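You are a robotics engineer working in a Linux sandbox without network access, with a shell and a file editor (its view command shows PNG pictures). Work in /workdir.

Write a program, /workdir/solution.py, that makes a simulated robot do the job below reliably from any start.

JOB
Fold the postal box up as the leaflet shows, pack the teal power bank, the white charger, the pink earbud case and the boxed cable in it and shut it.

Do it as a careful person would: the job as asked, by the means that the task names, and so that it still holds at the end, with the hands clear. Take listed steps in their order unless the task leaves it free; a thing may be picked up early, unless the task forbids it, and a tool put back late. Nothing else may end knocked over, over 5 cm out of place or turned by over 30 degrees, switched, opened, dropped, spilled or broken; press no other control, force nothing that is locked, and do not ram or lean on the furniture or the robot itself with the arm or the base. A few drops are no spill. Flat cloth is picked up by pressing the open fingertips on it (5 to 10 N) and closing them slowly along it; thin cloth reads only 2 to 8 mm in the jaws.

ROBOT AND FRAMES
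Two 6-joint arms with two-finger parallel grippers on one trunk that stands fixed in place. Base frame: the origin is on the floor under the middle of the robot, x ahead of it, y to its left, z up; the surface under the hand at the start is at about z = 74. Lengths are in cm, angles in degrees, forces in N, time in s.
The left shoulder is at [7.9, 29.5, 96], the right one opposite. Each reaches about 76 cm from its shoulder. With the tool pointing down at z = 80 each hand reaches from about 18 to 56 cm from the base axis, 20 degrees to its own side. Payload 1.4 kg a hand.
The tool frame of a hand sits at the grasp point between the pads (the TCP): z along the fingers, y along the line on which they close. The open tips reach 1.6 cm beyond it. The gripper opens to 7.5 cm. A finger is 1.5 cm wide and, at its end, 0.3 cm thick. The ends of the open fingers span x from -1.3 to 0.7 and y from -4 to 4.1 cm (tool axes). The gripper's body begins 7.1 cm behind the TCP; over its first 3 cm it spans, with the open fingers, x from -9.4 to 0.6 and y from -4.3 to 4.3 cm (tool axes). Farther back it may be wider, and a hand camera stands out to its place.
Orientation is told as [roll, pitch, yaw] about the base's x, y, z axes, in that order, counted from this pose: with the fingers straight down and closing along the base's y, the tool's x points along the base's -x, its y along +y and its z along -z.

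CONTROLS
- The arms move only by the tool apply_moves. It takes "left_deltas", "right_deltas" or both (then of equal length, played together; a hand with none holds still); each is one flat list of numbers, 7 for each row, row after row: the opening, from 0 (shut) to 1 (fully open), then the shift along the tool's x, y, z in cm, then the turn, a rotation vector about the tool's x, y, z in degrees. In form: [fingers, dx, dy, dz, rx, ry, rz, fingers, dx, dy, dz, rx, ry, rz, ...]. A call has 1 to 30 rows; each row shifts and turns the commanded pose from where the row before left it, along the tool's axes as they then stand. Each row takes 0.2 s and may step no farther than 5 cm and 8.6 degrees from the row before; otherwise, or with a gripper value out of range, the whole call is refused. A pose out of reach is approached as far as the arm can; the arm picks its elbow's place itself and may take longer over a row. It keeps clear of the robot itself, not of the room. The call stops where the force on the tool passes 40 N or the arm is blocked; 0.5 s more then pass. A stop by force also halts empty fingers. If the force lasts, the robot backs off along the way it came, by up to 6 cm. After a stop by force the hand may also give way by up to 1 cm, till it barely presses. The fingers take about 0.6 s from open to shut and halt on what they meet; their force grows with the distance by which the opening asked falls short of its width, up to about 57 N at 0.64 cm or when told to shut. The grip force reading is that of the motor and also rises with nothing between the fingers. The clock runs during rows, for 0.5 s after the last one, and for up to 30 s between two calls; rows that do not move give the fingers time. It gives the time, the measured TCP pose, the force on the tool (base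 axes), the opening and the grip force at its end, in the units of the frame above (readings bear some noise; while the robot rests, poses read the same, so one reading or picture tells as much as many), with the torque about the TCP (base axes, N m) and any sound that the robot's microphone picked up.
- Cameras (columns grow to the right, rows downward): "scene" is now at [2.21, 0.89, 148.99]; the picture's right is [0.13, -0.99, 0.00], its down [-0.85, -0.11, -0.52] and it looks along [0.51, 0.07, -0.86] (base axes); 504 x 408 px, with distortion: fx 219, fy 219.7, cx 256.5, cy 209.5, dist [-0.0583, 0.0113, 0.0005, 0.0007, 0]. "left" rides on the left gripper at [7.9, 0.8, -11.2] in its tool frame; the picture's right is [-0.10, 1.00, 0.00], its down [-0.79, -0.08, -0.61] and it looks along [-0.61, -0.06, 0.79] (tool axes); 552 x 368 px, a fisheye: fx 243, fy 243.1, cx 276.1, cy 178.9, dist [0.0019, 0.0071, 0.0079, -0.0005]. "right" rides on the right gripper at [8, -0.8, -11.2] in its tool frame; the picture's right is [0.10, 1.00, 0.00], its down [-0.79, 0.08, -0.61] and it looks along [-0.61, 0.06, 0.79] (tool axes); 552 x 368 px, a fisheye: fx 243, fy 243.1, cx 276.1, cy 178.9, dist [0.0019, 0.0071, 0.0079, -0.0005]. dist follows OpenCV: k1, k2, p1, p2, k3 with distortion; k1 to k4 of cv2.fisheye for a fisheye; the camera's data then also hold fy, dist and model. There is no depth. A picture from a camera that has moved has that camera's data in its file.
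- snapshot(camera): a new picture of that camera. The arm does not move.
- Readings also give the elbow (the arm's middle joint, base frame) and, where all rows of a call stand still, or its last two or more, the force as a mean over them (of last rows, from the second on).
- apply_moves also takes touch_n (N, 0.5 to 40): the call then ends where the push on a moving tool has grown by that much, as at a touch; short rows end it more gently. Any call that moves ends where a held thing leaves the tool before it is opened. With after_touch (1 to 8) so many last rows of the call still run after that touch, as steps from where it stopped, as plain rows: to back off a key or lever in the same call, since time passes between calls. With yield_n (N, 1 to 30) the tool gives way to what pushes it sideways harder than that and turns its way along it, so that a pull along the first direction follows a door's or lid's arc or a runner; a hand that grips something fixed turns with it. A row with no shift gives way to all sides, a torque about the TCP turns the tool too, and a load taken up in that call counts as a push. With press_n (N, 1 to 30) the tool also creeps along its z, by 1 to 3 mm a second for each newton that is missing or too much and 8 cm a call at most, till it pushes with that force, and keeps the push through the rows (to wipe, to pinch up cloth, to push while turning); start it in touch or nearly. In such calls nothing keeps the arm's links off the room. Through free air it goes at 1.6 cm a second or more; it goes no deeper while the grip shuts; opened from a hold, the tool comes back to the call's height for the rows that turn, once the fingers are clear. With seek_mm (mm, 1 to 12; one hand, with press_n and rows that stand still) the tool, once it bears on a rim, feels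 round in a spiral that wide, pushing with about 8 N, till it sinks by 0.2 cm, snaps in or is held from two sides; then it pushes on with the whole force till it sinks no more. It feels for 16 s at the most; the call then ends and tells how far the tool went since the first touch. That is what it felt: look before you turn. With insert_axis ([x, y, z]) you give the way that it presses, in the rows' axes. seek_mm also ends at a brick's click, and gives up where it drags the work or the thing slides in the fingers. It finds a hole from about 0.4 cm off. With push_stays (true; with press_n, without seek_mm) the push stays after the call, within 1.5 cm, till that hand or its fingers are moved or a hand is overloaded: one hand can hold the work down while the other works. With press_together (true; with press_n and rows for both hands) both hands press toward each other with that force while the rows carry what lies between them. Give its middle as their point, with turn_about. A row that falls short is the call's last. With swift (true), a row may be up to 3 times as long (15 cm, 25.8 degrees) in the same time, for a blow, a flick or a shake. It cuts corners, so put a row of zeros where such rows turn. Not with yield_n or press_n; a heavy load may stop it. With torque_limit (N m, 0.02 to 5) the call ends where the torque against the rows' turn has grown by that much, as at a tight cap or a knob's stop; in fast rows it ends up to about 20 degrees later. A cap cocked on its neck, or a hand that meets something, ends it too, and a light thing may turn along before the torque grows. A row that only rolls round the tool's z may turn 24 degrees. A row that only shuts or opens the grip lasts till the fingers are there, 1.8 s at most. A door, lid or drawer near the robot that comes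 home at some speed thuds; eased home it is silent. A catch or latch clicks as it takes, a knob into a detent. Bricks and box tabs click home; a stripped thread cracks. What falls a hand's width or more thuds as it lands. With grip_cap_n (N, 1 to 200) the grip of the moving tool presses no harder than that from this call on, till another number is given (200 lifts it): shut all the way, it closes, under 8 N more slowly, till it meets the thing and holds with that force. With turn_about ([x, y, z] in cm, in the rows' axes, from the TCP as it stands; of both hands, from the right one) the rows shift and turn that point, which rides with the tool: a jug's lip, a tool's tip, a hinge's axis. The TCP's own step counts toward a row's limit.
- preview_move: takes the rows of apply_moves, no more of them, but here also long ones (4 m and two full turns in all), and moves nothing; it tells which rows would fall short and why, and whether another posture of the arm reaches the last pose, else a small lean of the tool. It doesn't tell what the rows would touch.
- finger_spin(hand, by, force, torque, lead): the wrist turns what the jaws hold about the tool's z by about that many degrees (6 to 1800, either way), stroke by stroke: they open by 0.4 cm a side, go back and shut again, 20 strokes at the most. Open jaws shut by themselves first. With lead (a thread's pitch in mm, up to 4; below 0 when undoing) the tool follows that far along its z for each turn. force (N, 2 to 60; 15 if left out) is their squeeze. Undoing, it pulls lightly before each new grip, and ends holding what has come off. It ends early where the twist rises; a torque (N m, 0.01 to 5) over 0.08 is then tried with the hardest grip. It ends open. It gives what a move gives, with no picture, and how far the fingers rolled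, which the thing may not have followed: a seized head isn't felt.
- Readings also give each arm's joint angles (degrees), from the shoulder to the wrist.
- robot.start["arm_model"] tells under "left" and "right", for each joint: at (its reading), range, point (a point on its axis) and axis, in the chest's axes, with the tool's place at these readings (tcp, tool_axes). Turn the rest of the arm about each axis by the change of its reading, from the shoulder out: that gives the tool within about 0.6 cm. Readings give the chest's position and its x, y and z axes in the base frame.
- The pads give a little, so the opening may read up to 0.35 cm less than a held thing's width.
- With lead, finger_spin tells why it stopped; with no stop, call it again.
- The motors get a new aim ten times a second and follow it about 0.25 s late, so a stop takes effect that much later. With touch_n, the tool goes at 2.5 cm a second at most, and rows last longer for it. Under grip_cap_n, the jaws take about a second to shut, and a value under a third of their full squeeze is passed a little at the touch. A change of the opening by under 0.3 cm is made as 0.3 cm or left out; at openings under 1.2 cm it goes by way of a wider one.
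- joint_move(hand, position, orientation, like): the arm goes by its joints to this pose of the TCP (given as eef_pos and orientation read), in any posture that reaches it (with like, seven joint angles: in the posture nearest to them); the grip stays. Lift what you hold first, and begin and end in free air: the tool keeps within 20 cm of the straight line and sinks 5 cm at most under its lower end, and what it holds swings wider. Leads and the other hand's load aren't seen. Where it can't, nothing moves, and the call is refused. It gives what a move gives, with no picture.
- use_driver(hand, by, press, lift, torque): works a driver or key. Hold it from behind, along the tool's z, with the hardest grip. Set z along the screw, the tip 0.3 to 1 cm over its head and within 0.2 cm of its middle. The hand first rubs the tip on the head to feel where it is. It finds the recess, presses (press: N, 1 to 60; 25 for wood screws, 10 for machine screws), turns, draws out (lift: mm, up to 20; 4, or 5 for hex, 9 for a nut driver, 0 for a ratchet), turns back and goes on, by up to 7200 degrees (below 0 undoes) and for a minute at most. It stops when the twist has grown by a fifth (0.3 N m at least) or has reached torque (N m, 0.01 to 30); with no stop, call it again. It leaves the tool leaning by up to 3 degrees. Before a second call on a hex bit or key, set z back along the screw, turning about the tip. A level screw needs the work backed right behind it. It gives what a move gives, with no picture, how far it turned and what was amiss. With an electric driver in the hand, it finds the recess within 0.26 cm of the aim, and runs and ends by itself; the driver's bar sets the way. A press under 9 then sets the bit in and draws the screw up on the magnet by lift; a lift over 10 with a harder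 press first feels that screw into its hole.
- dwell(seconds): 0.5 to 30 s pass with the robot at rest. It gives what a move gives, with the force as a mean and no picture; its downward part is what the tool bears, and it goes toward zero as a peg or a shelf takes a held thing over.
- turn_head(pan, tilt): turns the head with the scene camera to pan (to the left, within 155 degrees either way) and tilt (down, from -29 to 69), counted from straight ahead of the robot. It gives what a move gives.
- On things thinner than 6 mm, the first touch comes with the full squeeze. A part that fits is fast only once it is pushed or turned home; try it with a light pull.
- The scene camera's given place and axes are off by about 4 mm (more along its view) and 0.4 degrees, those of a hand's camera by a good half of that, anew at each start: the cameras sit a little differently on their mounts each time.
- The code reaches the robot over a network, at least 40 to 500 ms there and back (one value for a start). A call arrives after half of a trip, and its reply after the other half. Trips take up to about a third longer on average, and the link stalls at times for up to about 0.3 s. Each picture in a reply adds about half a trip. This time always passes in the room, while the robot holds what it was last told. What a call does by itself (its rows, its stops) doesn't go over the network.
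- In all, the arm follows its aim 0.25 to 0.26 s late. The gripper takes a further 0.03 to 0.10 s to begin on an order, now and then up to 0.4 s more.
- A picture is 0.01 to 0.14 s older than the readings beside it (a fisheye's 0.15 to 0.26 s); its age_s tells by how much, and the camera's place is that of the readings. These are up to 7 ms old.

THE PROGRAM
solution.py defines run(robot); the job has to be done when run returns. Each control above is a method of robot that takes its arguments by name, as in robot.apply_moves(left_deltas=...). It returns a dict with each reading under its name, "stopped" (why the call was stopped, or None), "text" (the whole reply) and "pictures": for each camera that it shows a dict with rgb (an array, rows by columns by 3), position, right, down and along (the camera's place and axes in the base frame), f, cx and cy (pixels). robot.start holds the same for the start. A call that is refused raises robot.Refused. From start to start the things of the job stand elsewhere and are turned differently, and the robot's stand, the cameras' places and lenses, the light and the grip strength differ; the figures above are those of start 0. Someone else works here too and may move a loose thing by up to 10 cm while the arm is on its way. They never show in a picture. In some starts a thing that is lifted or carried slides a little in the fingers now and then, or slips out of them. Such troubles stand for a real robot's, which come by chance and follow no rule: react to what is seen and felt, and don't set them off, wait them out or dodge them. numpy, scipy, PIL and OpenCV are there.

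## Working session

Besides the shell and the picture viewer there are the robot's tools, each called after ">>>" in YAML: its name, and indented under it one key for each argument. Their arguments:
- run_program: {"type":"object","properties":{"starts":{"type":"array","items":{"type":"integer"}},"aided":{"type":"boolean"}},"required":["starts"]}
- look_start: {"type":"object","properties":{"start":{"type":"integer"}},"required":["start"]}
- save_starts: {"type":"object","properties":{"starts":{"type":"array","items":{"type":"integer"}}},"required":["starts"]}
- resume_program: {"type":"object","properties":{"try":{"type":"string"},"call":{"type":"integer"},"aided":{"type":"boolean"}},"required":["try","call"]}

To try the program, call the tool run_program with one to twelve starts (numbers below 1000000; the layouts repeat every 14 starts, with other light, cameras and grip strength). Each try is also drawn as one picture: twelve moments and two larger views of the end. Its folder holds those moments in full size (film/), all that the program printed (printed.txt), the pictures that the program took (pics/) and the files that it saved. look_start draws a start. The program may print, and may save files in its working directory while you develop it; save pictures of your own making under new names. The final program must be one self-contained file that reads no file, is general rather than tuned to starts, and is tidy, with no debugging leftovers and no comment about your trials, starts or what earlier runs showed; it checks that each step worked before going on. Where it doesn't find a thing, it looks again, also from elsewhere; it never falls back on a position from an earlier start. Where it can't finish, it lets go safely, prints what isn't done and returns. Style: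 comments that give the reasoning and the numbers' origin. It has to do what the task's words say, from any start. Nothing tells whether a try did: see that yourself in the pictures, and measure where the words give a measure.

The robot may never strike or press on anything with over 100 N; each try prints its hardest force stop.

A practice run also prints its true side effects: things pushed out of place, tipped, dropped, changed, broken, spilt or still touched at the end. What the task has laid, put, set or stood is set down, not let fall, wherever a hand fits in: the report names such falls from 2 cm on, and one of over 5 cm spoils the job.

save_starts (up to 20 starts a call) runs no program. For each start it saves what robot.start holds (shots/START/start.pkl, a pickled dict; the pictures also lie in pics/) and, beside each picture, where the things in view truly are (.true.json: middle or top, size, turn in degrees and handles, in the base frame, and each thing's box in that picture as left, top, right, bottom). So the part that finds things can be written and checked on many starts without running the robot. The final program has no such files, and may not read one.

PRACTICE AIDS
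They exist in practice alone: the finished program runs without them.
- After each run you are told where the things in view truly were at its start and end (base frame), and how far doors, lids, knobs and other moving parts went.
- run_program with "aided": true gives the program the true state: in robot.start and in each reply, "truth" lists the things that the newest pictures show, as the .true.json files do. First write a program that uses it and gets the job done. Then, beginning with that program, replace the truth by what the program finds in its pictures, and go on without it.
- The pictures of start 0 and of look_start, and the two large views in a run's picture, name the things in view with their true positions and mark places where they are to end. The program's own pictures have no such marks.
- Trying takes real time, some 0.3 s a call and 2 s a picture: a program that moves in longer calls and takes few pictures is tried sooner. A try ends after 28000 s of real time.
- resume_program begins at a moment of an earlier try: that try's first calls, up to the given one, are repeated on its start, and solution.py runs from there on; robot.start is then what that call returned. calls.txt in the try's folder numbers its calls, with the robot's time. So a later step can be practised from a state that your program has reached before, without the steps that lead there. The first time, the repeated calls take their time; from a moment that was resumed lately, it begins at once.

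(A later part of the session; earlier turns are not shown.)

```bash
cd /workdir && cat src/m_fold.py
```

```text
    # ------------------------------------------------------------ the front wall

    def finger(self, hand, blank, point, lean, opening, which=0, force=(0, 0, 0), pitch=0.):
        """A pose with the jaws along the box and the fingers leaning toward its front by `lean`,
        such that a fingertip (`which`: -1 the back one, 1 the front one) is at a point of the box."""
        R = blank.axes() @ straddle(Y, 1, lean, -pitch)
        tip = blank.world(point)
        return (*pushing(hand, tip - R @ [0, which * opening / 2, TIP], R, tip, blank.axes() @ force), opening)

    def bring(self, x, y, yaw):
        stage(self, 'bring')  #D
        x, y = self.spot(x, y, yaw)
        self.inspect('near side')
        for _ in range(3):
            if np.hypot(x - self.blank.x, y - self.blank.y) < 1.5 and abs(yaw - self.blank.yaw) < 3:
                return
            self.place(x, y, yaw)
            self.inspect('near side')
            brief('p')  #D

    def at_front(self, ahead, z, lean, opening, press=0, which=-1):
        """The left hand, leaning away from the box, with a fingertip `ahead` of the front wall's foot."""
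        return self.finger('left', self.blank, [-1.8, FRONT + ahead, z], -lean, opening, which, (0, 0, -press), 14)

    def face_front(self, angle):
        """The right hand holds the near side at `angle`, and the left one looks at the front."""
        self.bring(40, -14, 1)
        grip = self.take_side(lean=28, v=-4)
        self.arms.move({'right': [grip(self.blank, -0.2, angle=angle)]}, step=1.5)
        self.blank.bent['near side'] = angle
        self.arms.travel('left', *self.at_front(8, 10, 30, SPAN), self.clearance())
        self.align({'near side': 5})
        return grip

    def push_ear(self, name, peak):
        """The left hand's shut fingers push a front ear round its crease to `peak` degrees."""
        blank, side, start = self.blank, np.sign(PANELS[name][1][0]), self.blank.bent[name]

        def at(angle, rise=0.):
            F, t = Blank(blank.x, blank.y, blank.yaw, {**blank.bent, name: angle}).frames()[name]
            # the fingertips' middle is 0.65 cm from the corner of them that leads
            return self.finger('left', blank, blank.local(F @ [side * 11.9, 12.1, -0.65] + t) + rise * Z, -28, 0, pitch=19 * side)

        self.arms.move({'left': [at(start - 34, 5)]})
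        self.arms.move({'left': [at(angle) for angle in np.linspace(start - 34, peak - 10, 9)]}, step=2)
        self.arms.settle('left', *at(peak))
        state(self, 'pushed')  #D
        self.arms.move({'left': [at(peak - 30), at(peak - 60), at(peak - 60, 5), self.at_front(8, 10, 30, SPAN)]}, step=3)
        self.blank.bent[name] = max(start, springs_back_to(peak))
        self.align({name: 15})

    def fold_front_ears(self):
        """The ears are to stay at about 68 degrees. With less they catch on the rising wall; with
        much more they don't lean on it, and its inner half would sweep them into the box."""
        grip = self.face_front(86.)
        stage(self, 'front ears')  #D
        for name in ('near front ear', 'far front ear'):
            for peak in (130, 140, 150, None):
                if self.blank.bent[name] >= 62:
                    break
                if peak is None:
                    raise Trouble(f'the {name} does not stay in')
                self.push_ear(name, peak)
                brief(f"{self.blank.bent[name]:.0f}/{tell(name, PANELS[name][0])}")  #D
        # that has spread the far side a little, which would lift its ear into the wall's way
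        path = [(13.3, 7.5), (13.3, 3.6), (10.1, 3.6), (13, 3.6), (13, 7.5)]
        self.arms.move({'left': [self.finger('left', self.blank, [u, 6, z], -35, 0, pitch=25) for u, z in path]}, step=2)
        state(self, 'nudged')  #D
        self.release_side(grip)
        self.blank.bent['near side'] = 78.
        self.park('left')

    def get_under_front(self, grip, reach, opening):
        """The right hand lifts the blank till the left one has a fingertip under the front wall."""
        rise = np.interp(self.blank.bent['front wall'], [0, 17], [4.5, 0])
        self.arms.move({'right': [grip(self.blank, rise)], 'left': [self.at_front(13, 9, 55, opening)]}, step=2)
        lag = self.arms.settle('left', *self.at_front(12.5, 2, 60, opening, which=1))
        p, R, _ = self.at_front(reach, 1.3, 60, opening, which=1)
        self.arms.move({'left': [(p + lag, R, opening)]}, step=1)
        state(self, 'under')  #D
        # while its side leans outward, an ear's tip stands high enough for the wall to push it in
        self.arms.move({'right': [grip(self.blank, 0), grip(self.blank, -0.2, angle=78)]}, step=1.5)

    def raise_front(self, grip):
        """As a loose slot round the inner wall, the left jaws keep the wall's three panels in
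        line while they swing it up."""
        def slot(angle, radius=7., opening=0.9):
            return self.at_front(radius * cos(angle), CARD / 2 + radius * sin(angle), 90 - angle, opening, which=0)

        self.get_under_front(grip, 7.9, 5)
        self.arms.move({'left': [slot(30)]}, still=3)
        self.arms.move({'left': [slot(angle) for angle in range(40, 91, 10)]}, step=1, still=2)
        state(self, 'up')  #D
        self.arms.move({'right': [grip(self.blank, -0.2, angle=90)]}, step=1.5)
        self.arms.move({'left': [slot(80), slot(70), slot(62), slot(58, 9, 3.5), slot(55, 13, 3.5), self.at_front(9, 10, 40, SPAN)]}, step=1.5)
        self.blank.bent.update({'front wall': 40., 'near side': 90.})
        self.align({'front wall': 15, 'wall top': 4, 'inner wall': 4, 'near side': 5, 'far side': 4})
        state(self, 'looked')  #D
        if self.blank.bent['front wall'] < 28:
            raise Trouble('the front wall has stayed down')

    def hook_front(self):
        """One fingertip stands the wall up against the ears and leans its inner half over them. It
        bears near the edge, for the sake of leverage, and the other finger keeps clear."""
        at = self.at_front
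        self.arms.move({'left': [at(12, 7, 58, 2.8)]})
        self.arms.settle('left', *at(11.5, 3.6, 58, 2.8))
        path = [at(8.8 * cos(a), 8.8 * sin(a), lean, 2.8) for a, lean in ((24, 58), (42, 58), (55, 53), (70, 48))]
        self.arms.move({'left': path + [at(1.5, 9.1, 45, 3.5)]}, step=1)
        turns = ((0, 45, 4.1), (20, 45, 4.7), (40, 40, 5.3), (60, 30, 5.3), (75, 20, 5.3))
        self.arms.move({'left': [at(-4.35 * sin(a), HIGH + 0.1 + 4.3 * cos(a), lean, wide) for a, lean, wide in turns]}, step=0.7)

    def stand_front(self, grip):
        """A wall that was rolled before is hooked already: stand it up between wide jaws."""
        at = self.at_front
        if self.blank.bent['front wall'] < 28:
            self.get_under_front(grip, 3.5, SPAN)
        else:
            self.arms.move({'left': [at(11, 3, 50, SPAN, which=1), at(5, 1.8, 50, SPAN, which=1)]}, step=1.5)
        self.arms.move({'left': [at(2.3, 2.6, 45, SPAN, which=1)]}, step=1)
        self.arms.move({'right': [grip(self.blank, -0.2, angle=90)]}, step=1.5)
        self.arms.move({'left': [at(0.6, 3.4, 45, SPAN, which=1), at(0.7, 3.8, 25, 6.4, which=1)]}, step=1)

    def seat_tabs(self):
        """With the left jaws astride the rolled wall, bring its tabs into the floor's slots. A hard
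        pinch carries them there. The jaws then ease to about 16 N and slide down the wall, so that
        their friction draws its inner half down till the tabs click."""
        at = self.at_front
        self.arms.clicks = 0
        for z in (1.3, 2.3, 2.3):
            self.arms.move({'left': [at(-0.4, z, 3, 0, which=0)]}, step=0.2, still=4)
            state(self, 'pinched')  #D
            width = float(self.arms.get('left', 'gripper_width'))
            if not self.has_front():
                break
            self.arms.move({'left': [at(-0.4, z, 2, width - 0.15, 10, 0)]}, step=0.2, still=2)
            for down, push in ((0.4, 20), (0.7, 27)):
                if not self.arms.clicks:
                    self.arms.move({'left': [at(-0.4, z - down, 2, width - 0.15, push, 0)]}, step=0.2, still=2)
                    state(self, f'slid {self.arms.clicks}')  #D
            self.arms.move({'left': [at(-0.4, z - 0.2, 2, width + 0.2, 0, 0)]}, step=0.3, still=2)
            if self.arms.clicks:
                break
            self.arms.move({'left': [at(-0.6, 2.3, 2, 1.7, which=0)]}, step=0.5, still=1)
        self.arms.shift('left', 0, 4.5, still=2)
        self.arms.move({'left': [at(-0.4, 7, 2, 4.5, which=0), at(0, 9, 8, SPAN, which=0)]}, step=2)

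    def roll_front(self):
        """The left hand rolls the wall's inner half over the ears, pinches the two halves together
        and draws the tabs into the floor, while the right hand holds the near side upright."""
        grip, bent = self.face_front(80.), self.blank.bent
        stage(self, 'front')  #D
        if bent['wall top'] + bent['inner wall'] > 25:
            self.stand_front(grip)
        else:
            if bent['front wall'] < 28:
                self.raise_front(grip)
            self.arms.move({'right': [grip(self.blank, -0.2, angle=90)]}, step=1.5)
            self.hook_front()
        state(self, 'hooked')  #D
        # the outer finger backs the wall while the inner one follows its inner half down to the floor
        for step in ((-4.35, 5.1, 10, 5., 6), (-4.2, 4.1, 5, 4.6, 8), (-4.1, 3.1, 2, 4.6, 8),
                     (-3.8, 2.2, 2, 4.2, 6), (-3.3, 1.4, 0, 3.7, 3), (-2.7, 0.6, -1, 3.1, 2)):
            self.arms.move({'left': [self.at_front(*step)]}, step=0.6)
            if step[1] in (4.1, 2.2, 0.6): state(self, 'down')  #D
        self.seat_tabs()
        state(self, 'let go')  #D
        self.release_side(grip)
        self.align({'front wall': 5, 'wall top': 7, 'inner wall': 7, 'near side': 4, 'far side': 4}, [LOCKED, *UNLOCKED])
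        self.arms.move({'left': [self.at_front(8, 10, 30, SPAN)]})
        brief('clicks', self.arms.clicks, f"{self.blank.bent['front wall']:.0f}/" + tell('front wall', 'wall top', 'inner wall'))  #D

    def fold_front(self):
        for _ in range(DEV.get('rolls', 3)):
            self.roll_front()
            if self.blank.bent['front wall'] > 85 and self.blank.bent['inner wall'] > 85:
                self.blank.bent.update(LOCKED)
                return
            self.park('left')
        raise Trouble('the front wall does not lock')

    # ------------------------------------------------------------ carrying the box

    def take_front(self, u, pitch):
        """The left hand pinches the rolled wall, to steady and to carry the box."""
        def at(z, opening):
            return self.finger('left', self.blank, [u, FRONT - 0.35, z], 0, opening, pitch=pitch)

        self.arms.travel('left', *self.at_front(7, 10, 30, SPAN))
        self.look('left')
        self.arms.move({'left': [at(7, 3.5)]})
        self.arms.move({'left': [at(2, 3.5)]}, step=1.5)
        self.arms.move({'left': [at(2, 0)]}, still=3)
        if not self.has_front():
            raise Trouble('the left hand has missed the front wall')
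        p, R, _ = at(2, 0)
        self.taken, self.grip, self.held = (u, pitch), (self.blank.local(p), self.blank.axes().T @ R), self.blank

    def has_front(self):
        """Whether the left jaws hold the wall, which is three layers of card thick."""
        return 0.3 < self.arms.get('left', 'gripper_width') < 1.4

    def release_front(self):
        if self.held:
            if self.held.tilt:
                self.carry(self.held.x, self.held.y, self.held.yaw)
            self.blank = Blank(self.held.x, self.held.y, self.held.yaw, self.blank.bent)
            self.taken = self.held = None
            self.arms.shift('left', 0, 3., still=2)
            self.arms.shift('left', 6 * Z, step=2)

    def carried(self, blank, rise=0.):
        """The pose in which the left hand, which has the front wall, holds the box as `blank`."""
        return blank.world(self.grip[0]) + rise * Z, blank.axes() @ self.grip[1], 0

    def carry(self, x, y, yaw, tilt=0.):
        """Move, turn and tip the box by its front wall."""
        goal = Blank(x, y, yaw, self.blank.bent, tilt)
        self.arms.move({'left': [self.carried(self.held, 0.4), self.carried(goal, 0.4), self.carried(goal)]}, step=1.5, angle=3, still=2)
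        self.blank = self.held = goal

    def present(self, way, x, y, yaw, tilt=0.):
        """Have the left hand hold the box this `way`, at a place where the right one can work on it."""
        place = (*self.spot(x, y, yaw), yaw, tilt)
        if self.taken != way or not self.has_front():
            self.park('right')
            self.release_front()
            self.take_front(*way)
        away = np.abs(np.subtract(place, (self.held.x, self.held.y, self.held.yaw, self.held.tilt))).max()
        if away > 4:
            self.park('right')
        if away > 1:
            self.carry(*place)
        if not self.has_front():
            raise Trouble('the box has slipped from the left hand')

    def fold_in(self, name, enough, peak, presented=None, gap=None, steady=None):
        """Fold a flap till it stays at `enough` degrees: by twisting it to `peak` and, if it has
        a `gap`, by hemming it."""
        stage(self, name)  #D
        for _ in range(5):
            if self.blank.bent[name] >= enough:
                return
            if presented:
                self.present(*presented)
            if gap is None or self.blank.bent[name] < 36:
                self.twist(name, peak, steady)
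                peak += 10 * (self.blank.bent[name] > 20)
            else:
                self.hem(name, gap)
                gap = max(gap - 0.35, 0)
            brief(f"{self.blank.bent[name]:.0f}/{tell(name, *[PANELS[name][0]] * ('front' in name))}")  #D
        if self.blank.bent[name] < enough:
            raise Trouble(f'the {name} does not stay in')

    # ------------------------------------------------------------ the back wall and the lid

    def behind(self, blank, angle, lean=45., opening=0., radius=18.):
        """The right hand with its front fingertip on a circle round the back wall's foot."""
        return self.finger('right', blank, [0, BACK - radius * cos(angle), radius * sin(angle)], lean, opening, 1, pitch=26)

    def raise_back(self):
        """The left hand tips the box so that the lid rises off the table; the right one gets
        under it and pushes the back wall upright. The finger keeps its distance from the hinge,
        for it would catch in the tuck flap's crease and buckle the lid if it slid."""
        stage(self, 'back')  #D
        self.present(MIDDLE, 41, -12, 0)
        self.look_at_lid()
        blank, held = Blank(self.blank.x, self.blank.y, self.blank.yaw), self.held
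        self.arms.travel('right', *self.behind(blank, 10, 55, radius=27.5), self.clearance())
        self.arms.move({'left': [self.carried(Blank(held.x, held.y, held.yaw, tilt=12))]}, angle=3, still=2)
        self.arms.move({'right': [self.behind(blank, 3, 55, radius=radius) for radius in (27.5, 22.5)]}, step=1.5)
        lidstate(self, 'under')  #D
        self.arms.move({'left': [self.carried(held)], 'right': [self.behind(blank, 15, 55, radius=22.7)]}, step=1.5, angle=3)
        arc = [self.behind(blank, angle, np.interp(angle, [45, 80], [55, 45]), radius=22.7) for angle in range(28, 109, 10)]
        self.arms.move({'right': arc}, step=2, still=2)
        lidstate(self, 'up')  #D
        self.arms.move({'right': arc[::-1] + [self.behind(blank, 25, 55, radius=26)]}, step=2.5)
        self.blank.bent.update({'back wall': 35., 'lid': 7.})
        self.look_at_lid()
        brief(f"{self.blank.bent['back wall']:.0f},{self.blank.bent['lid']:.0f}/{tell('back wall', 'lid')}")  #D

    def look_at_lid(self):
        """Look at the open lid and the box from behind and above."""
        p, R, _ = self.finger('right', self.blank, [0, -22, 0], 0, SPAN)
        self.arms.travel('right', *self.arms.raised('right', p, R, self.clearance() + 2), SPAN, self.clearance())
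        self.look('right', {'back wall': 12, 'lid': 5})

    def slope(self):
        """How steeply the lid's end stands over the back wall's foot, seen from behind."""
        back, lid = self.blank.bent['back wall'], self.blank.bent['lid']
        return back + np.degrees(np.arctan2(16.3 * sin(lid), 4.8 + 16.3 * cos(lid)))

    def on_lid(self, slope, along=5.5, ahead=0., lean=45, push=0):
        """The right hand astride the lid's hinge, with its front fingertip on the lid."""
        point = [0, BACK + ahead + along * cos(slope) - 0.14 * sin(slope), HIGH + along * sin(slope) + 0.14]
        return self.finger('right', self.blank, point, lean, SPAN, 1, (0, 0, -push), np.interp(slope, [30, 70], [0, 20]))

    def swing_lid(self):
        """The right hand swings the lid over, against the left one as a stop. It ends with one
        finger on the lid and the other behind the back wall, so that the box can't slide."""
        blank = self.blank
        self.arms.travel('left', *self.finger('left', blank, [0, 12, 9], -35, SPAN))
        self.align()
        self.arms.move({'left': [self.finger('left', blank, point, -55, 0) for point in ([0, 12, 5], [0, 9.4, 3])]}, step=2)
        low = np.clip(self.slope() - 20, 5, 60)
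        self.arms.travel('right', *self.behind(blank, low, 55, radius=27), self.clearance())
        self.arms.move({'right': [self.behind(blank, a, np.interp(a, [30, 60], [55, 45]), SPAN * (a > 50)) for a in np.linspace(low, 100, 9)]}, step=2)
        lidstate(self, 'over')  #D
        self.arms.move({'right': [self.on_lid(72, 12), self.on_lid(72), self.on_lid(55), self.on_lid(40)]}, step=1.5)
        self.arms.move({'left': [self.finger('left', blank, point, lean, 0) for point, lean in (([0, 13, 4], -55), ([0, 13, 11], -40))]}, step=2)

    def tuck_in(self):
        """While the right hand lowers the lid, the left one bends the tuck flap in behind the
        front wall. Gives whether it is there."""
        def guide(v, z, lag=0., opening=0.):
            p, R, _ = self.finger('left', self.blank, [0, v, z], -35, 0)
            return p + lag, R, opening

        sag = self.arms.settle('right', *self.on_lid(25, ahead=0.3))
        self.arms.move({'left': [guide(14, 11, opening=SPAN)]}, step=2.5)
        self.blank.bent.update({'back wall': 90., 'lid': 64., 'tuck': 55.})
        self.align({'back wall': 3, 'lid': 8, 'tuck': 14})
        lidstate(self, 'low')  #D
        if abs(self.blank.bent['back wall'] + self.blank.bent['lid'] - 155) > 14:
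            raise Trouble('the lid does not come down')
        self.arms.move({'left': [guide(13, 12)]}, still=2)
        lag = self.arms.settle('left', *guide(10.5, 12))
        self.arms.move({'left': [guide(9, 10.2, lag), guide(7.5, 9, lag)]}, step=0.5)
        lag = self.arms.settle('left', *guide(6.2, 8.5), lag)
        lidstate(self, 'bent')  #D
        for slope, v, z in ((19, 6.4, 7.7), (13, 6.7, 6.6), (8, 6.9, 5.8)):
            p, R, opening = self.on_lid(slope, ahead=0.3, lean=min(45, 37 + slope / 2))
            self.arms.move({'left': [guide(v, z, lag)], 'right': [(p + sag, R, opening)]}, step=0.4)
            lidstate(self, slope)  #D
        # the lid comes to rest on the left finger, and follows it down as it slides out
        self.arms.settle('right', *self.on_lid(1, lean=37), sag)
        lidstate(self, 'on finger')  #D
        self.arms.move({'left': [guide(7.7, 5.7, lag), guide(9.5, 6.2, lag)]}, step=0.4)
        self.arms.move({'left': [guide(14, 9), guide(16, 9, opening=SPAN)]}, step=2)
        self.blank.bent.update({'lid': 85., 'tuck': 80.})
        self.align({'lid': 8, 'tuck': 25})
        lidstate(self, 'left off')  #D
        # inside it stands at about 90 degrees; on the wall or outside, at 66 or less
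        return self.blank.bent['tuck'] > 76

    def press_lid(self):
        """Press the lid home, take the hand away, and give how far the lid then stands open."""
        self.arms.move({'right': [self.on_lid(2, lean=35), self.on_lid(-2, lean=30, push=15)]}, step=0.4, still=3)
        lidstate(self, 'pressed')  #D
        self.arms.move({'right': [self.on_lid(2, lean=30), self.on_lid(20, lean=30), self.on_lid(70, 9, -3, 30)]}, step=1)
        self.blank.bent.update({'back wall': 88., 'lid': 88., 'tuck': 85.})
        self.look('left', {'back wall': 4, 'lid': 14, 'tuck': 25})
        lidstate(self, 'off')  #D
        return 180 - self.blank.bent['back wall'] - self.blank.bent['lid']

    def shut(self):
        stage(self, 'shut')  #D
        self.park('left')
        self.look_at_lid()
        if self.slope() < 20:
            self.raise_back()
            self.set_down()
            self.look_at_lid()
        self.swing_lid()
        if not any(self.tuck_in() for _ in range(3)):
            self.arms.move({'right': [self.on_lid(40), self.on_lid(70, 9, -3, 30)]}, step=1.5)
            self.blank.bent.update(SPRUNG)
            raise Trouble('the tuck flap does not go in')
        for _ in range(3):
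            ajar = self.press_lid()
            brief(f"ajar {ajar:.0f},{self.blank.bent['tuck']:.0f}/{tell('back wall', 'lid', 'tuck')}")  #D
            if ajar > 14:
                self.blank.bent.update(SPRUNG)
                break
            if ajar < 3:
                return
            self.arms.move({'right': [self.on_lid(20, lean=30), self.on_lid(ajar + 2, lean=35)]}, step=1)
        raise Trouble('the lid does not stay shut')
```

```bash
cd /workdir && cat src/d_crease.py src/k_job.py
```

```text
# ---------------------------------------------------------------- creasing
# Card springs back by about half, so a flap that has to stand upright is first folded nearly
# flat. One hand does that: its inner finger holds the card down behind the crease, its outer
# finger takes the flap's edge, and the hand rolls inward while the jaws close.

NOTCH = 0.31            # the smallest change of the opening that the gripper makes


def springs_back_to(peak):
    """Where a crease comes to rest after a bend to `peak` degrees (measured on this card)."""
    return max(0., 0.64 * (peak - 17))


def straddle(out, side, roll, lean=0.):
    """Tool axes with the jaws across a crease whose flap points along `out`: rolled inward
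    about the crease by `roll`, leaning along it by `lean`; `side` picks the outer finger."""
    y = side * out
    return turn(np.cross(out, Z) * roll) @ turn(out * lean) @ np.c_[np.cross(Z, y), y, -Z]


def corner(radius, angle, inset, roll):
    """A point of the flap's outer face from the inner fingertip: along the jaws, and up the fingers."""
    x = radius * cos(angle) + CARD / 2 * sin(angle) + inset
    z = radius * sin(angle) - CARD / 2 * (1 + cos(angle))
    return x * cos(roll) + z * sin(roll), z * cos(roll) - x * sin(roll)


class Foothold:
    """A hand whose inner fingertip is pressed on one spot of the card and stays there, while
    the hand rolls, spins and closes about it."""

    def __init__(self, arms, hand, blank, spot, out, side, opening, roll=0., lean=0.):
        self.arms, self.hand, self.blank, self.side = arms, hand, blank, side
        self.spot, self.out, self.opening, self.roll, self.lean = np.array([*spot[:2], CARD]), out, opening, roll, lean
        self.depth, self.push, self.borne = 0., 0., 1.      # borne: the inner finger's share of the push

    def pose(self, lift=0., push=0.):
        R = self.blank.axes() @ straddle(self.out, self.side, self.roll, self.lean)
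        # a rolled finger stands on its back edge, 0.3 cm behind the pad
        heel = self.blank.world(self.spot - 0.28 * self.out + lift * Z)
        p = heel - R @ [0, -self.side * (self.opening / 2 + 0.28), TIP] + 0.75 * abs(sin(self.lean)) * Z
        load = heel + R[:, 1] * self.side * self.opening * (1 - self.borne)
        return (*pushing(self.hand, p, R, load, -Z * push), self.opening)

    def felt(self):
        return self.arms.get(self.hand, 'ft_force')[2]

    def bear(self, push):
        """Go to the present pose, pushing down with `push`. Gives the squeeze."""
        # the arm yields upward by 1 cm for about 45 N
        self.depth += np.clip((self.push - self.felt()) / 45, -0.3, 0.3) if self.push else 0.
        self.push = push
        stopped = self.arms.move({self.hand: [self.pose(-self.depth, push)]})
        note(self)  #D
        if stopped:
            raise Trouble('the hand was stopped')
        return self.squeeze()

    def squeeze(self):
        """The outer pad's force. The jaws give 1 cm for 62 N, and on a rolled hand half of
        what the inner finger bears along them helps to close them."""
        give = self.arms.get(self.hand, 'gripper_width') - self.arms.opening[self.hand]
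        grip = self.arms.get(self.hand, 'grip_force')
        return (grip if grip > 1 else min(62 * give, 0.)) + self.felt() * sin(max(self.roll, 0)) / 2

    def land(self, push, over):
        self.arms.travel(self.hand, *self.arms.raised(self.hand, *self.pose()[:2], over), self.opening, over)
        self.arms.move({self.hand: [self.pose(1.)]}, step=1.5)
        self.arms.move({self.hand: [self.pose(), self.pose(0, 0.7 * push)]}, step=0.3)
        self.push = push
        for _ in range(7):
            if abs(self.felt() - push) < 3:
                break
            self.bear(push)
        NOTE[1:] = [f'z{self.depth:.1f}']  #D

    def level(self):
        """Roll till both fingertips bear, as the torque about the TCP tells."""
        stride, last = 1.2, 0
        for _ in range(7):
            push, twist = (self.blank.axes().T @ self.arms.get(self.hand, k) for k in ('ft_force', 'ft_torque'))
            share = 0.5 - (100 * twist @ np.cross(self.out, Z) - TIP * push @ self.out) / (max(push[2], 5) * self.opening)
            if 0.25 < share < 0.8:
                break
            way = 1 if share < 0.5 else -1
            stride /= 2 if way == -last or 0.1 < share < 0.9 else 1
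            self.roll, last = self.roll + way * stride, way
            self.depth += np.radians(way * stride) * self.opening / 2
            self.bear(self.push)
            NOTE[-1] = f'({self.roll:.1f})'  #D

    def most_roll(self):
        """How far the wrist can roll here, with some degrees to spare."""
        now, best = self.roll, 20
        for self.roll in range(22, 58, 2):
            if min(self.arms.ease(self.hand, *self.pose(0.3, push)) for push in (0, 24)) < 7:
                break
            best = self.roll
        self.roll = now
        return best

    def rise(self, over):
        self.arms.move({self.hand: [self.pose(0.3), (*self.arms.raised(self.hand, *self.pose()[:2], over), None)]}, step=2.5)

    def leave(self, path, over):
        """Let go by way of `path`, open the jaws, and roll back while rising."""
        self.roll = min(self.roll, self.most_roll() - 6)
        # the jaws answer sooner than the arm: opened under load they would dig into the table
        path = path + [self.pose(0.2 - self.depth)]
        self.opening = SPAN
        path += [self.pose(0.3 + sin(max(self.roll, 0)) / 2)]
        self.roll = min(self.roll, 5.)
        self.arms.move({self.hand: path + [(*self.arms.raised(self.hand, *self.pose()[:2], over), SPAN)]}, step=2.5)


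def lift_flap(foot, length, angle, inset):
    """Raise a flap by its edge, to about upright at best. Gives its angle and the inset.

    Up to about 40 degrees from the pad the edge sticks to it, so it is carried by rolling;
    beyond that it slides up the pad as the jaws close, with next to no grip force."""
    most, reach = foot.most_roll(), corner(length, angle, 0, 0)[0]
    # A closing step that makes the inner finger skid shakes the edge down a little. While the
    # edge is at the very tip, the stroke must get by on one hard squeeze.
    low = length * sin(angle) < 0.7
    foot.bear(7)
    foot.opening = min(foot.opening - NOTCH, reach + inset - 0.05)
    foot.bear(7)
    squeeze = foot.bear(17 if low else 24)
    for _ in range(4 if angle < 36 else 0):
        if squeeze > (9 if low else 3.5):
            break
        foot.opening -= NOTCH
        squeeze = foot.bear(foot.push)
    if angle < 36:
        inset = foot.arms.get(foot.hand, 'gripper_width') - reach
    on_pad, foot.borne, angles = corner(length, angle, inset, foot.roll)[1], 1., np.arange(0., 100.)
    slack = 0.
    while angle < (84 if foot.roll < 20 else 78) and foot.opening > 3:
        # far rolled, friction in the jaws hides the squeeze: go by how the span has shrunk
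        closing = squeeze < (7 if low else 4.5) if foot.roll < 20 or low else slack > 0.12
        if closing and low or foot.roll >= most:
            break
        if closing:
            foot.opening -= NOTCH
            foot.roll = min(most, foot.roll + (2.5 if angle - foot.roll < 45 and foot.roll > 1 else 0))
        else:
            foot.roll = min(most, foot.roll + (6 if squeeze > 10 else 3.5))
        squeeze, width = foot.bear(24), foot.arms.get(foot.hand, 'gripper_width')
        if closing and squeeze < 4.5 and angle - foot.roll > 33:
            angle = max(angle, angles[corner(length, angles, inset, foot.roll)[0] > width].max(initial=0))
            on_pad = corner(length, angle, inset, foot.roll)[1]
        else:
            height = on_pad * cos(foot.roll) + width * sin(foot.roll) + 0.2
            angle = max(angle, np.degrees(np.arcsin(min(height / length, 0.997))))
            if closing or foot.roll < 20:
                inset = min(inset, (width - corner(length, angle, 0, foot.roll)[0]) / cos(foot.roll))
        slack = width - corner(length, angle, inset, foot.roll)[0]
        NOTE[-1] += f'~{angle:.0f};'  #D
    return angle, inset


def fold_over(foot, length, angle, inset, peak):
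    """Push a raised flap over: first the outer pad bears on its edge, then the fingertip on its
    face, at about 0.6 of its length. Gives the angle reached and the way back."""
    most, back = min(foot.most_roll(), 42), []
    for aim in np.arange(angle + 1, peak + 1):
        x, z = corner(0.62 * length, max(aim, 115), inset, 0)
        roll = min(most, np.degrees(np.arctan2(z, x)), max(foot.roll, aim - 68), foot.roll + 8)
        if aim - roll < 90:
            width = corner(length, aim, inset, roll)[0]
        elif aim > 160:
            width = np.hypot(x, z)
        else:
            width = (inset * sin(aim) + CARD / 2 * (1 + cos(aim))) / sin(aim - roll)
        if aim - roll > 90 and corner(length, aim, inset, roll)[0] < 0.6:
            break       # the edge would meet the inner finger
        if width < foot.opening - NOTCH or abs(roll - foot.roll) > 6 and aim > 120 or aim + 1 > peak:
            foot.roll, foot.opening = roll, width if width < foot.opening - NOTCH else foot.opening
            foot.borne = np.interp(aim, [110, 175], [1, 0.5])
            if foot.bear(22) > 22:
                break
            angle = aim
            back.insert(0, (aim, foot.pose(-foot.depth, 10), foot.roll))
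            NOTE[-1] += f'~{angle:.0f};'  #D
    back = [step for step in back if step[0] > 110][1::2]
    if back:
        foot.roll, foot.opening = back[-1][2], back[-1][1][2]
    return angle, [step[1] for step in back]


# The side walls: the point of the crease where the hand works, and which finger is the outer
# one. Their creases go no further than about 138 degrees.
SIDES = {'near side': ((-9.15, -4), 1), 'far side': ((9.15, -4), -1)}
WALL, SIDE_PEAK = 4.85, 142

# Flaps that are pinched by their faces: where the fingertips go, the way the fingers point at
# no lean, and the flap's length. Then the grips to choose from: whether the fingers' widening
# side faces away from the crease (1) or toward it (-1), and their lean toward the crease.
PINCHES = {'tuck': ((0, -31.7), (1, 0), 4.1, [(wide, lean) for wide in (1, -1) for lean in range(50, 131, 20)])}
for _end, _s in (('near', -1), ('far', 1)):
    for _which, _v in (('front', 1), ('back', -1)):
        PINCHES[f'{_end} {_which} ear'] = ((_s * 12.05, _v * 12.6), (-_s, 0), 5.9,
                                           [(1, -20), (1, -10), (1, 0), (1, 10), (-1, 0), (-1, 10), (-1, 20)])
    PINCHES[_end + ' wing'] = ((_s * 11.5, -26.2), (0, 1), 3.96, [(1, 10), (1, 18), (1, 26), (1, 34)])

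# the angles that the locked front wall gives to itself and its neighbours
LOCKED = {'front wall': 90., 'wall top': 80., 'inner wall': 100., 'near side': 90., 'far side': 90., 'near front ear': 90., 'far front ear': 90.}
# those to which it springs back if it isn't locked: rolled, half rolled, or pressed flat
UNLOCKED = [{'front wall': front, 'wall top': top, 'inner wall': inner, 'near side': 81., 'far side': 79.}
            for front, top, inner in ((44., 48., 60.), (44., 30., 10.), (10., 65., 100.))]
# and those to which the lid springs back if its tuck flap doesn't hold it
SPRUNG = {'back wall': 52., 'lid': 50., 'tuck': 58.}

# Where along the front wall the left hand takes the box, and its pitch. The second way leaves
# room for the right hand at the far back ear.
MIDDLE, ASIDE = (0, 18), (-4, 30)

HOVER = 5.3             # fingertips this high over their grip pass over the things and the walls
SQUEEZE = 28            # N; holds the power bank tenfold and doesn't crush the cable's carton

# ---------------------------------------------------------------- the job

class Job:
    def __init__(self, robot):
        self.arms, self.blank, self.edge, self.tray = Arms(robot), None, None, None
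        # while the left hand has the box: how it took it, its pose in the box's frame, and where it has put the box
        self.taken, self.grip, self.held = None, None, None
        self.robot = robot  #D

    # ------------------------------------------------------------ looking

    def survey(self):
        """With the hands out of the way, find the blank, the table's edge and the tray. The scene
        camera, good to 0.4 degrees and 0.6 cm, then tells the right hand how far off it reads."""
        self.park('left', 'right')
        view = self.arms.view('scene')
        guess = self.blank or Blank(43, -13, 0)     # the middle of the arms' reach; the search covers the table
        fit = Fit(view, guess, {**self.doubts(8), 'place': 6, 'yaw': 12, 'skew': 0, 'slip': 0})
        seen('scene', fit.view, fit, guess, {})  #D
        if fit.share < 0.5:
            raise Trouble('the box is not to be seen')
        self.blank, self.tray = fit.blank, tray_outline(view)
        self.edge = self.edge or table_edge(view, self.blank)
        self.hover('far side', inward=8)
        self.look('right', {'place': 0.6, 'yaw': 0.5, 'skew': 1.5 if self.arms.lessons['right'] else 4})

    def doubts(self, creases=2):
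        """How far the blank may have changed unseen since the last look."""
        bent = self.blank.bent if self.blank else {}
        doubt = {name: creases for name in bent if bent[name] > 12}
        if 'back wall' in doubt:
            doubt.update({'back wall': creases + 3, 'lid': creases + 1})    # these sag and swing
        return {**doubt, 'place': 0.8, 'yaw': 2, 'tilt': 2} if self.held else doubt

    def look(self, hand, doubt=None, states=({},)):
        """Place the blank afresh, as a hand's own camera sees it. Where some creases may be in
        quite different `states`, each gets a fit of its own."""
        self.arms.recall(hand)
        view, at, doubt = self.arms.view(hand), self.held or self.blank, {**self.doubts(), **(doubt or {})}
        fits = [Fit(view, Blank(at.x, at.y, at.yaw, {**self.blank.bent, **state}, at.tilt), doubt) for state in states]
        fit = max(fits, key=lambda fit: fit.score)
        seen(hand, fit.view, fit, fit.guess, doubt)  #D
        if fit.share < 0.5:
            raise Trouble('the box does not look as it should')
        self.blank = fit.blank
        self.arms.learn(hand, fit.view)
        return fit.view

    def align(self, doubt=None, states=({},)):
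        """Correct the left hand's pose by the blank as the right hand has placed it."""
        self.look('left', {'place': 0, 'yaw': 0, 'slip': 1, 'skew': 2 if self.arms.lessons['left'] else 4, **(doubt or {})}, states)

    def hover(self, name, inward, ahead=0.):
        """Bring the right hand over the card inside of a side wall."""
        out, (crease, side) = np.array([*PANELS[name][2], 0.]), SIDES[name]
        R = self.blank.axes() @ straddle(out, side, 0)
        spot = self.blank.world(np.array([*crease, 2]) - out * inward + ahead * Y)
        self.arms.travel('right', *self.arms.raised('right', spot, R, self.clearance()), SPAN, self.clearance())

    def inspect(self, name, doubt=3):
        """Measure a side wall's angle. The edge of a low wall moves along the line of sight, so
        that gets a second look, from where its front ear's tip shows between the fingers."""
        self.hover(name, 6)
        self.look('right', {name: doubt})
        if doubt > 7 and self.blank.bent[name] < 58:
            self.hover(name, -2.5, 4)
            self.look('right', {name: 11})

    def clearance(self):
        """The height over the table at which fingertips pass over all of the card."""
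        return max(7., self.blank.rims()[0][:, 2].max() - TABLE + 2) if self.blank else 7.

    def park(self, *hands):
        """Put hands aside, where they hide nothing and the lid can't meet them."""
        for hand in hands:
            self.arms.travel(hand, np.array([24., 1.4 * SHOULDER[hand][1], 96.]), DOWN, SPAN, self.clearance())

    def spot(self, x, y, yaw):
        """The place nearest to a wanted one where the box's floor is on the table and the
        card keeps 2 cm from the tray."""
        blank = Blank(max(x, self.edge + 7), y, yaw, self.blank.bent)
        while distance.cdist(blank.rims()[0][:, :2], self.tray).min() < 2:
            blank = Blank(blank.x, blank.y - 0.5, yaw, blank.bent)
        return blank.x, blank.y

    # ------------------------------------------------------------ the side walls

    def stroke(self, name, hand='right'):
        """Bend one flap further, with one hand."""
        out, (crease, side), length, peak = np.array([*PANELS[name][2], 0.]), SIDES[name], WALL, SIDE_PEAK
        angle = start = max(self.blank.bent[name], 0.)
        height, reach = length * sin(start), corner(length, start, 0, 0)[0]
        # close to the crease the span from the inner finger to the edge hardly changes
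        inset = 1.0 if height < 0.7 else min(7.0 - reach, length + 0.9)
        opening = min(SPAN, inset + reach + 0.6 + start / 60)
        roll = -np.degrees(CARD / opening) if start < 50 else 2.
        foot = Foothold(self.arms, hand, self.blank, [*crease, 0] - out * inset, out, side, opening, roll)
        foot.borne, back = 0.5 if start < 50 else 1., []
        NOTE[:] = [f'{name} from {start:.1f} d{inset:.1f}']; DEV['flap'] = name  #D
        try:
            foot.land(17, height + 1.5)
            if start < 25:
                foot.level()
            if start < 50:
                angle, inset = lift_flap(foot, length, start, inset)
            if angle - foot.roll > 44 and foot.roll < 20:
                angle, back = fold_over(foot, length, angle, inset, peak)
        except Trouble:
            pass        # the next look tells what came of it
        foot.leave(back, length + 1)
        self.blank.bent[name] = max(start, springs_back_to(angle))
        log(*NOTE, f'peak {angle:.0f}')  #D

    def drag(self, x, y, hand='right'):
        """Slide the blank: the fingertips hold on card better than card does on the table."""
        by = np.array([x - self.blank.x, y - self.blank.y, 0])
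        foot = Foothold(self.arms, hand, self.blank, (-2, -4), X, -1, 3.)
        foot.borne = 0.5
        NOTE[:] = ['drag']; DEV['flap'] = 'floor'  #D
        foot.land(10, 7)
        foot.blank = self.blank = Blank(x, y, self.blank.yaw, self.blank.bent)
        p, R, opening = foot.pose(-foot.depth, 10)
        self.arms.move({hand: [(p + unit(by), R, opening)]}, step=1.5)
        # the soft arm trails by some 2 cm
        self.arms.shift(hand, 1.3 * (foot.pose()[0] - self.arms.true(hand)[0]) * [1, 1, 0], step=1.)
        self.arms.move({hand: [(p, R, opening)]})
        foot.rise(7)
        log(*NOTE, by.round(1))  #D

    def take_side(self, wall='near side', lean=0., v=-2.):
        """Pinch a raised side wall with the right hand, which leans toward the lid by `lean`.
        Gives the hand's pose as a function of the blank's place and the wall's angle."""
        rest, (crease, side), out = self.blank.bent[wall], SIDES[wall], np.array([*PANELS[wall][2], 0.])

        def grip(blank, rise=0., opening=0., angle=rest):
            # where the hand can't lean as far as the wall, the jaws bend it upright
            R = blank.axes() @ straddle(out, side, max(angle - 90, -8 if wall == 'far side' else -20), lean * out[0])
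            return blank.world([crease[0], v, rise] + 3.6 * (out * cos(angle) + Z * sin(angle))), R, opening

        self.arms.travel('right', *grip(self.blank, 3.5, 3.5), clear=6.5)
        self.arms.move({'right': [grip(self.blank, 0, 3.5)]}, step=1.5)
        self.arms.move({'right': [grip(self.blank)]}, still=3)
        return grip

    def release_side(self, grip):
        self.arms.move({'right': [grip(self.blank, 0, 3.5)]}, still=2)
        self.arms.move({'right': [grip(self.blank, 4.5, 3.5)]}, step=2.5)

    def place(self, x, y, yaw):
        """Move and turn the blank by its near side wall."""
        grip, start = self.take_side(), self.blank
        self.blank = Blank(x, y, yaw, start.bent)
        self.arms.move({'right': [grip(start, 0.3), grip(self.blank, 0.3), grip(self.blank)]}, step=1.5, angle=3)
        self.release_side(grip)

    def hold(self, hand, spot, roll, push=20):
        """Press the card on the table with shut fingers that lean toward the lid by `roll`."""
        NOTE[:] = ['hold']; DEV['flap'] = 'floor'  #D
        foot = Foothold(self.arms, hand, self.blank, spot, Y, 1, 0., roll)
        foot.land(push, 7)
        return foot

    def crease(self, name):
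        """Bend a side wall stroke by stroke. It stays at 82 degrees at best."""
        stage(self, name)  #D
        self.inspect(name)
        x = 39      # within easy reach
        if name == 'near side':
            # the outer finger has to come down either on the table or well clear of it
            flush = self.edge + self.blank.x - self.blank.world([-14, -4, 0])[0]
            x = max(x, flush + 2.4) if flush < 38.5 else flush - 2.8
        for _ in range(14):
            before, place = self.blank.bent[name], self.spot(x, -15, self.blank.yaw)
            if before >= 79:
                return
            if np.hypot(place[0] - self.blank.x, (place[1] - self.blank.y) / 2) > (1.5 if before < 25 and x != 39 else 2.5):
                self.drag(*place)
                self.inspect(name)
            self.stroke(name)
            self.inspect(name, 22)
            brief(f'{self.blank.bent[name]:.0f}/{tell(name)}')  #D
            if min(before, self.blank.bent[name]) > 70:
                return
        raise Trouble(f'the {name} does not stay bent')

    # ------------------------------------------------------------ small flaps

    def on_flap(self, name, angle, wide, lean, opening=0., back=0., across=0., above=0., others=None, pull=0.):
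        """The right hand with its jaws on the faces of a flap that is bent by `angle`. It may be
        drawn `back`, moved `across` toward the crease, or held `above` the flap's inner face."""
        point, along = (np.array([*part, 0.]) for part in PINCHES[name][:2])
        out, blank = np.array([*PANELS[name][2], 0.]), self.blank
        F, t = Blank(blank.x, blank.y, blank.yaw, {**blank.bent, **(others or {}), name: angle}, blank.tilt).frames()[name]
        z, x = cos(lean) * along - sin(lean) * out, -wide * (cos(lean) * out + sin(lean) * along)
        return F @ (point + (CARD / 2 + above) * Z - across * out - (TIP + back) * z - pull * Y) + t, F @ np.c_[x, np.cross(z, x), z], opening

    def twist(self, name, most, steady=None):
        """Pinch a flap and turn it about its crease by `most` degrees, or as far as the wrist goes.
        `steady` names angles to which other creases are taken meanwhile."""
        def turned(angle, way, opening=0., back=0.):
            # a leaning side wall is drawn upright as the jaws close, which is easier on the wrist
            share = 1 if ear else np.clip((angle - start) / 40, 0, 1)
            others = {n: share * a + (1 - share) * self.blank.bent[n] for n, a in (steady or {}).items()}
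            # the lid would buckle at its two hinges if it weren't kept taut
            return self.on_flap(name, angle, *way, opening, back, others=others, pull=0.8 * share * ('wing' in name))

        def range_of(way):
            angles = np.linspace(start, most, 14)
            room = np.minimum.accumulate([self.arms.room('right', *turned(start, way, back=4))]
                                         + [self.arms.room('right', *turned(a, way)) for a in angles])[1:]
            return max(zip(angles + np.minimum(room, 12) / 3 - 1000 * (room < 4), angles)) + (way,)

        start, ear = self.blank.bent[name], name.endswith(' ear')
        score, peak, way = max(map(range_of, PINCHES[name][3]))
        log(name, f'{start:.0f} to {peak:.0f}', way, round(score - peak))  #D
        if DEV.get('dry'): return round(peak), way, round(3 * (score - peak))  #D
        if score < start + 20:
            raise Trouble(f'the {name} is out of reach')
        self.arms.travel('right', *turned(start, way, SPAN, 4), self.clearance())
        self.look('right', {name: 3})
        start, wide = self.blank.bent[name], 4.5 if ear else 5.5
        lag = self.arms.settle('right', *turned(start, way, wide, 3))
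        p, R, _ = turned(start, way)
        self.arms.move({'right': [(p + lag, R, wide)]}, step=1.5)
        self.arms.move({'right': [(p + lag, R, 0)]}, still=3)
        log('  closed', self.arms.get('right', 'gripper_width'))  #D
        self.arms.move({'right': [(p + lag, R, 0) for a in np.arange(peak, start, -8)[::-1] for p, R, _ in [turned(a, way)]]}, still=3)
        if DEV.get('peaks'): peek(self); log('  peak', tell(name, PANELS[name][0], 'back wall'), self.arms.get('right', 'ft_force').round(), self.arms.get('right', 'gripper_width'))  #D
        rest = self.blank.bent[name] = max(start, springs_back_to(peak))
        back = [turned(a, way) for a in np.arange(peak, rest + 20, -8)] + [self.on_flap(name, rest, *way)]
        self.arms.move({'right': [(p + lag, R, 0) for p, R, _ in back]})
        self.arms.shift('right', 0, 4, still=2)
        away = self.arms.raised('right', *self.on_flap(name, rest, *way, back=4, others=steady if ear else None)[:2], 0)
        self.arms.move({'right': [(*away, 4), (*away, SPAN)]}, step=2.5)
        if 'wing' in name:
            # from where the hand is, the wing lines up with the box's side and can't be made out
            self.arms.shift('right', self.blank.axes() @ X * -6 * PANELS[name][2][0], step=2.5)
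        self.look('right', {name: 20, **{other: 6 for other in steady or {}}})

    def hem(self, name, gap):
        """Fold a standing flap back on its neighbour. One finger slides along behind that panel
        while the other pushes the flap over; then the jaws close on both, down to `gap`."""
        point, _, length, grips = PINCHES[name]
        radius = (np.array(point) - PANELS[name][1]) @ PANELS[name][2]

        def at(way, beyond, opening, back=0.):
            return self.on_flap(name, 0, *way, opening, back, radius - beyond, opening / 2 - 0.7 * min(1, opening / 2))

        wide = 0.55 * length + 0.7
        steps = [(0.6 * length + 1, wide, 4), (0.6 * length + 1, wide), (-0.3 * length, wide), (-0.6 * length, 0.75 * wide),
                 (-0.6 * length, gap), (-0.6 * length, SPAN), (-0.6 * length, SPAN, 5)]
        room, way = max((5 * min(9, *(self.arms.room('right', *at(way, *step)) for step in steps)) + 3 * way[0] - abs(way[1]) / 10, way) for way in grips)
        log('hem', name, way, round(room))  #D
        if DEV.get('dry'): return way, round(min(self.arms.room('right', *at(way, *step)) for step in steps))  #D
        self.arms.travel('right', *at(way, *steps[0])[:2], SPAN, self.clearance())
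        self.look('right', {name: 4})
        lag = self.arms.settle('right', *at(way, *steps[0]))
        for step in steps[1:]:
            p, R, opening = at(way, *step)
            self.arms.move({'right': [(p + lag, R, opening)]}, step=1.2, still=2 * (step[1] in (gap, SPAN)))
            if DEV.get('peaks'): peek(self); log('  ', np.round(step, 1), tell(name, PANELS[name][0], 'back wall'), self.arms.get('right', 'ft_force').round(), self.arms.get('right', 'gripper_width'))  #D
        self.blank.bent[name] = 88.
        self.look('right', {name: 15})
```

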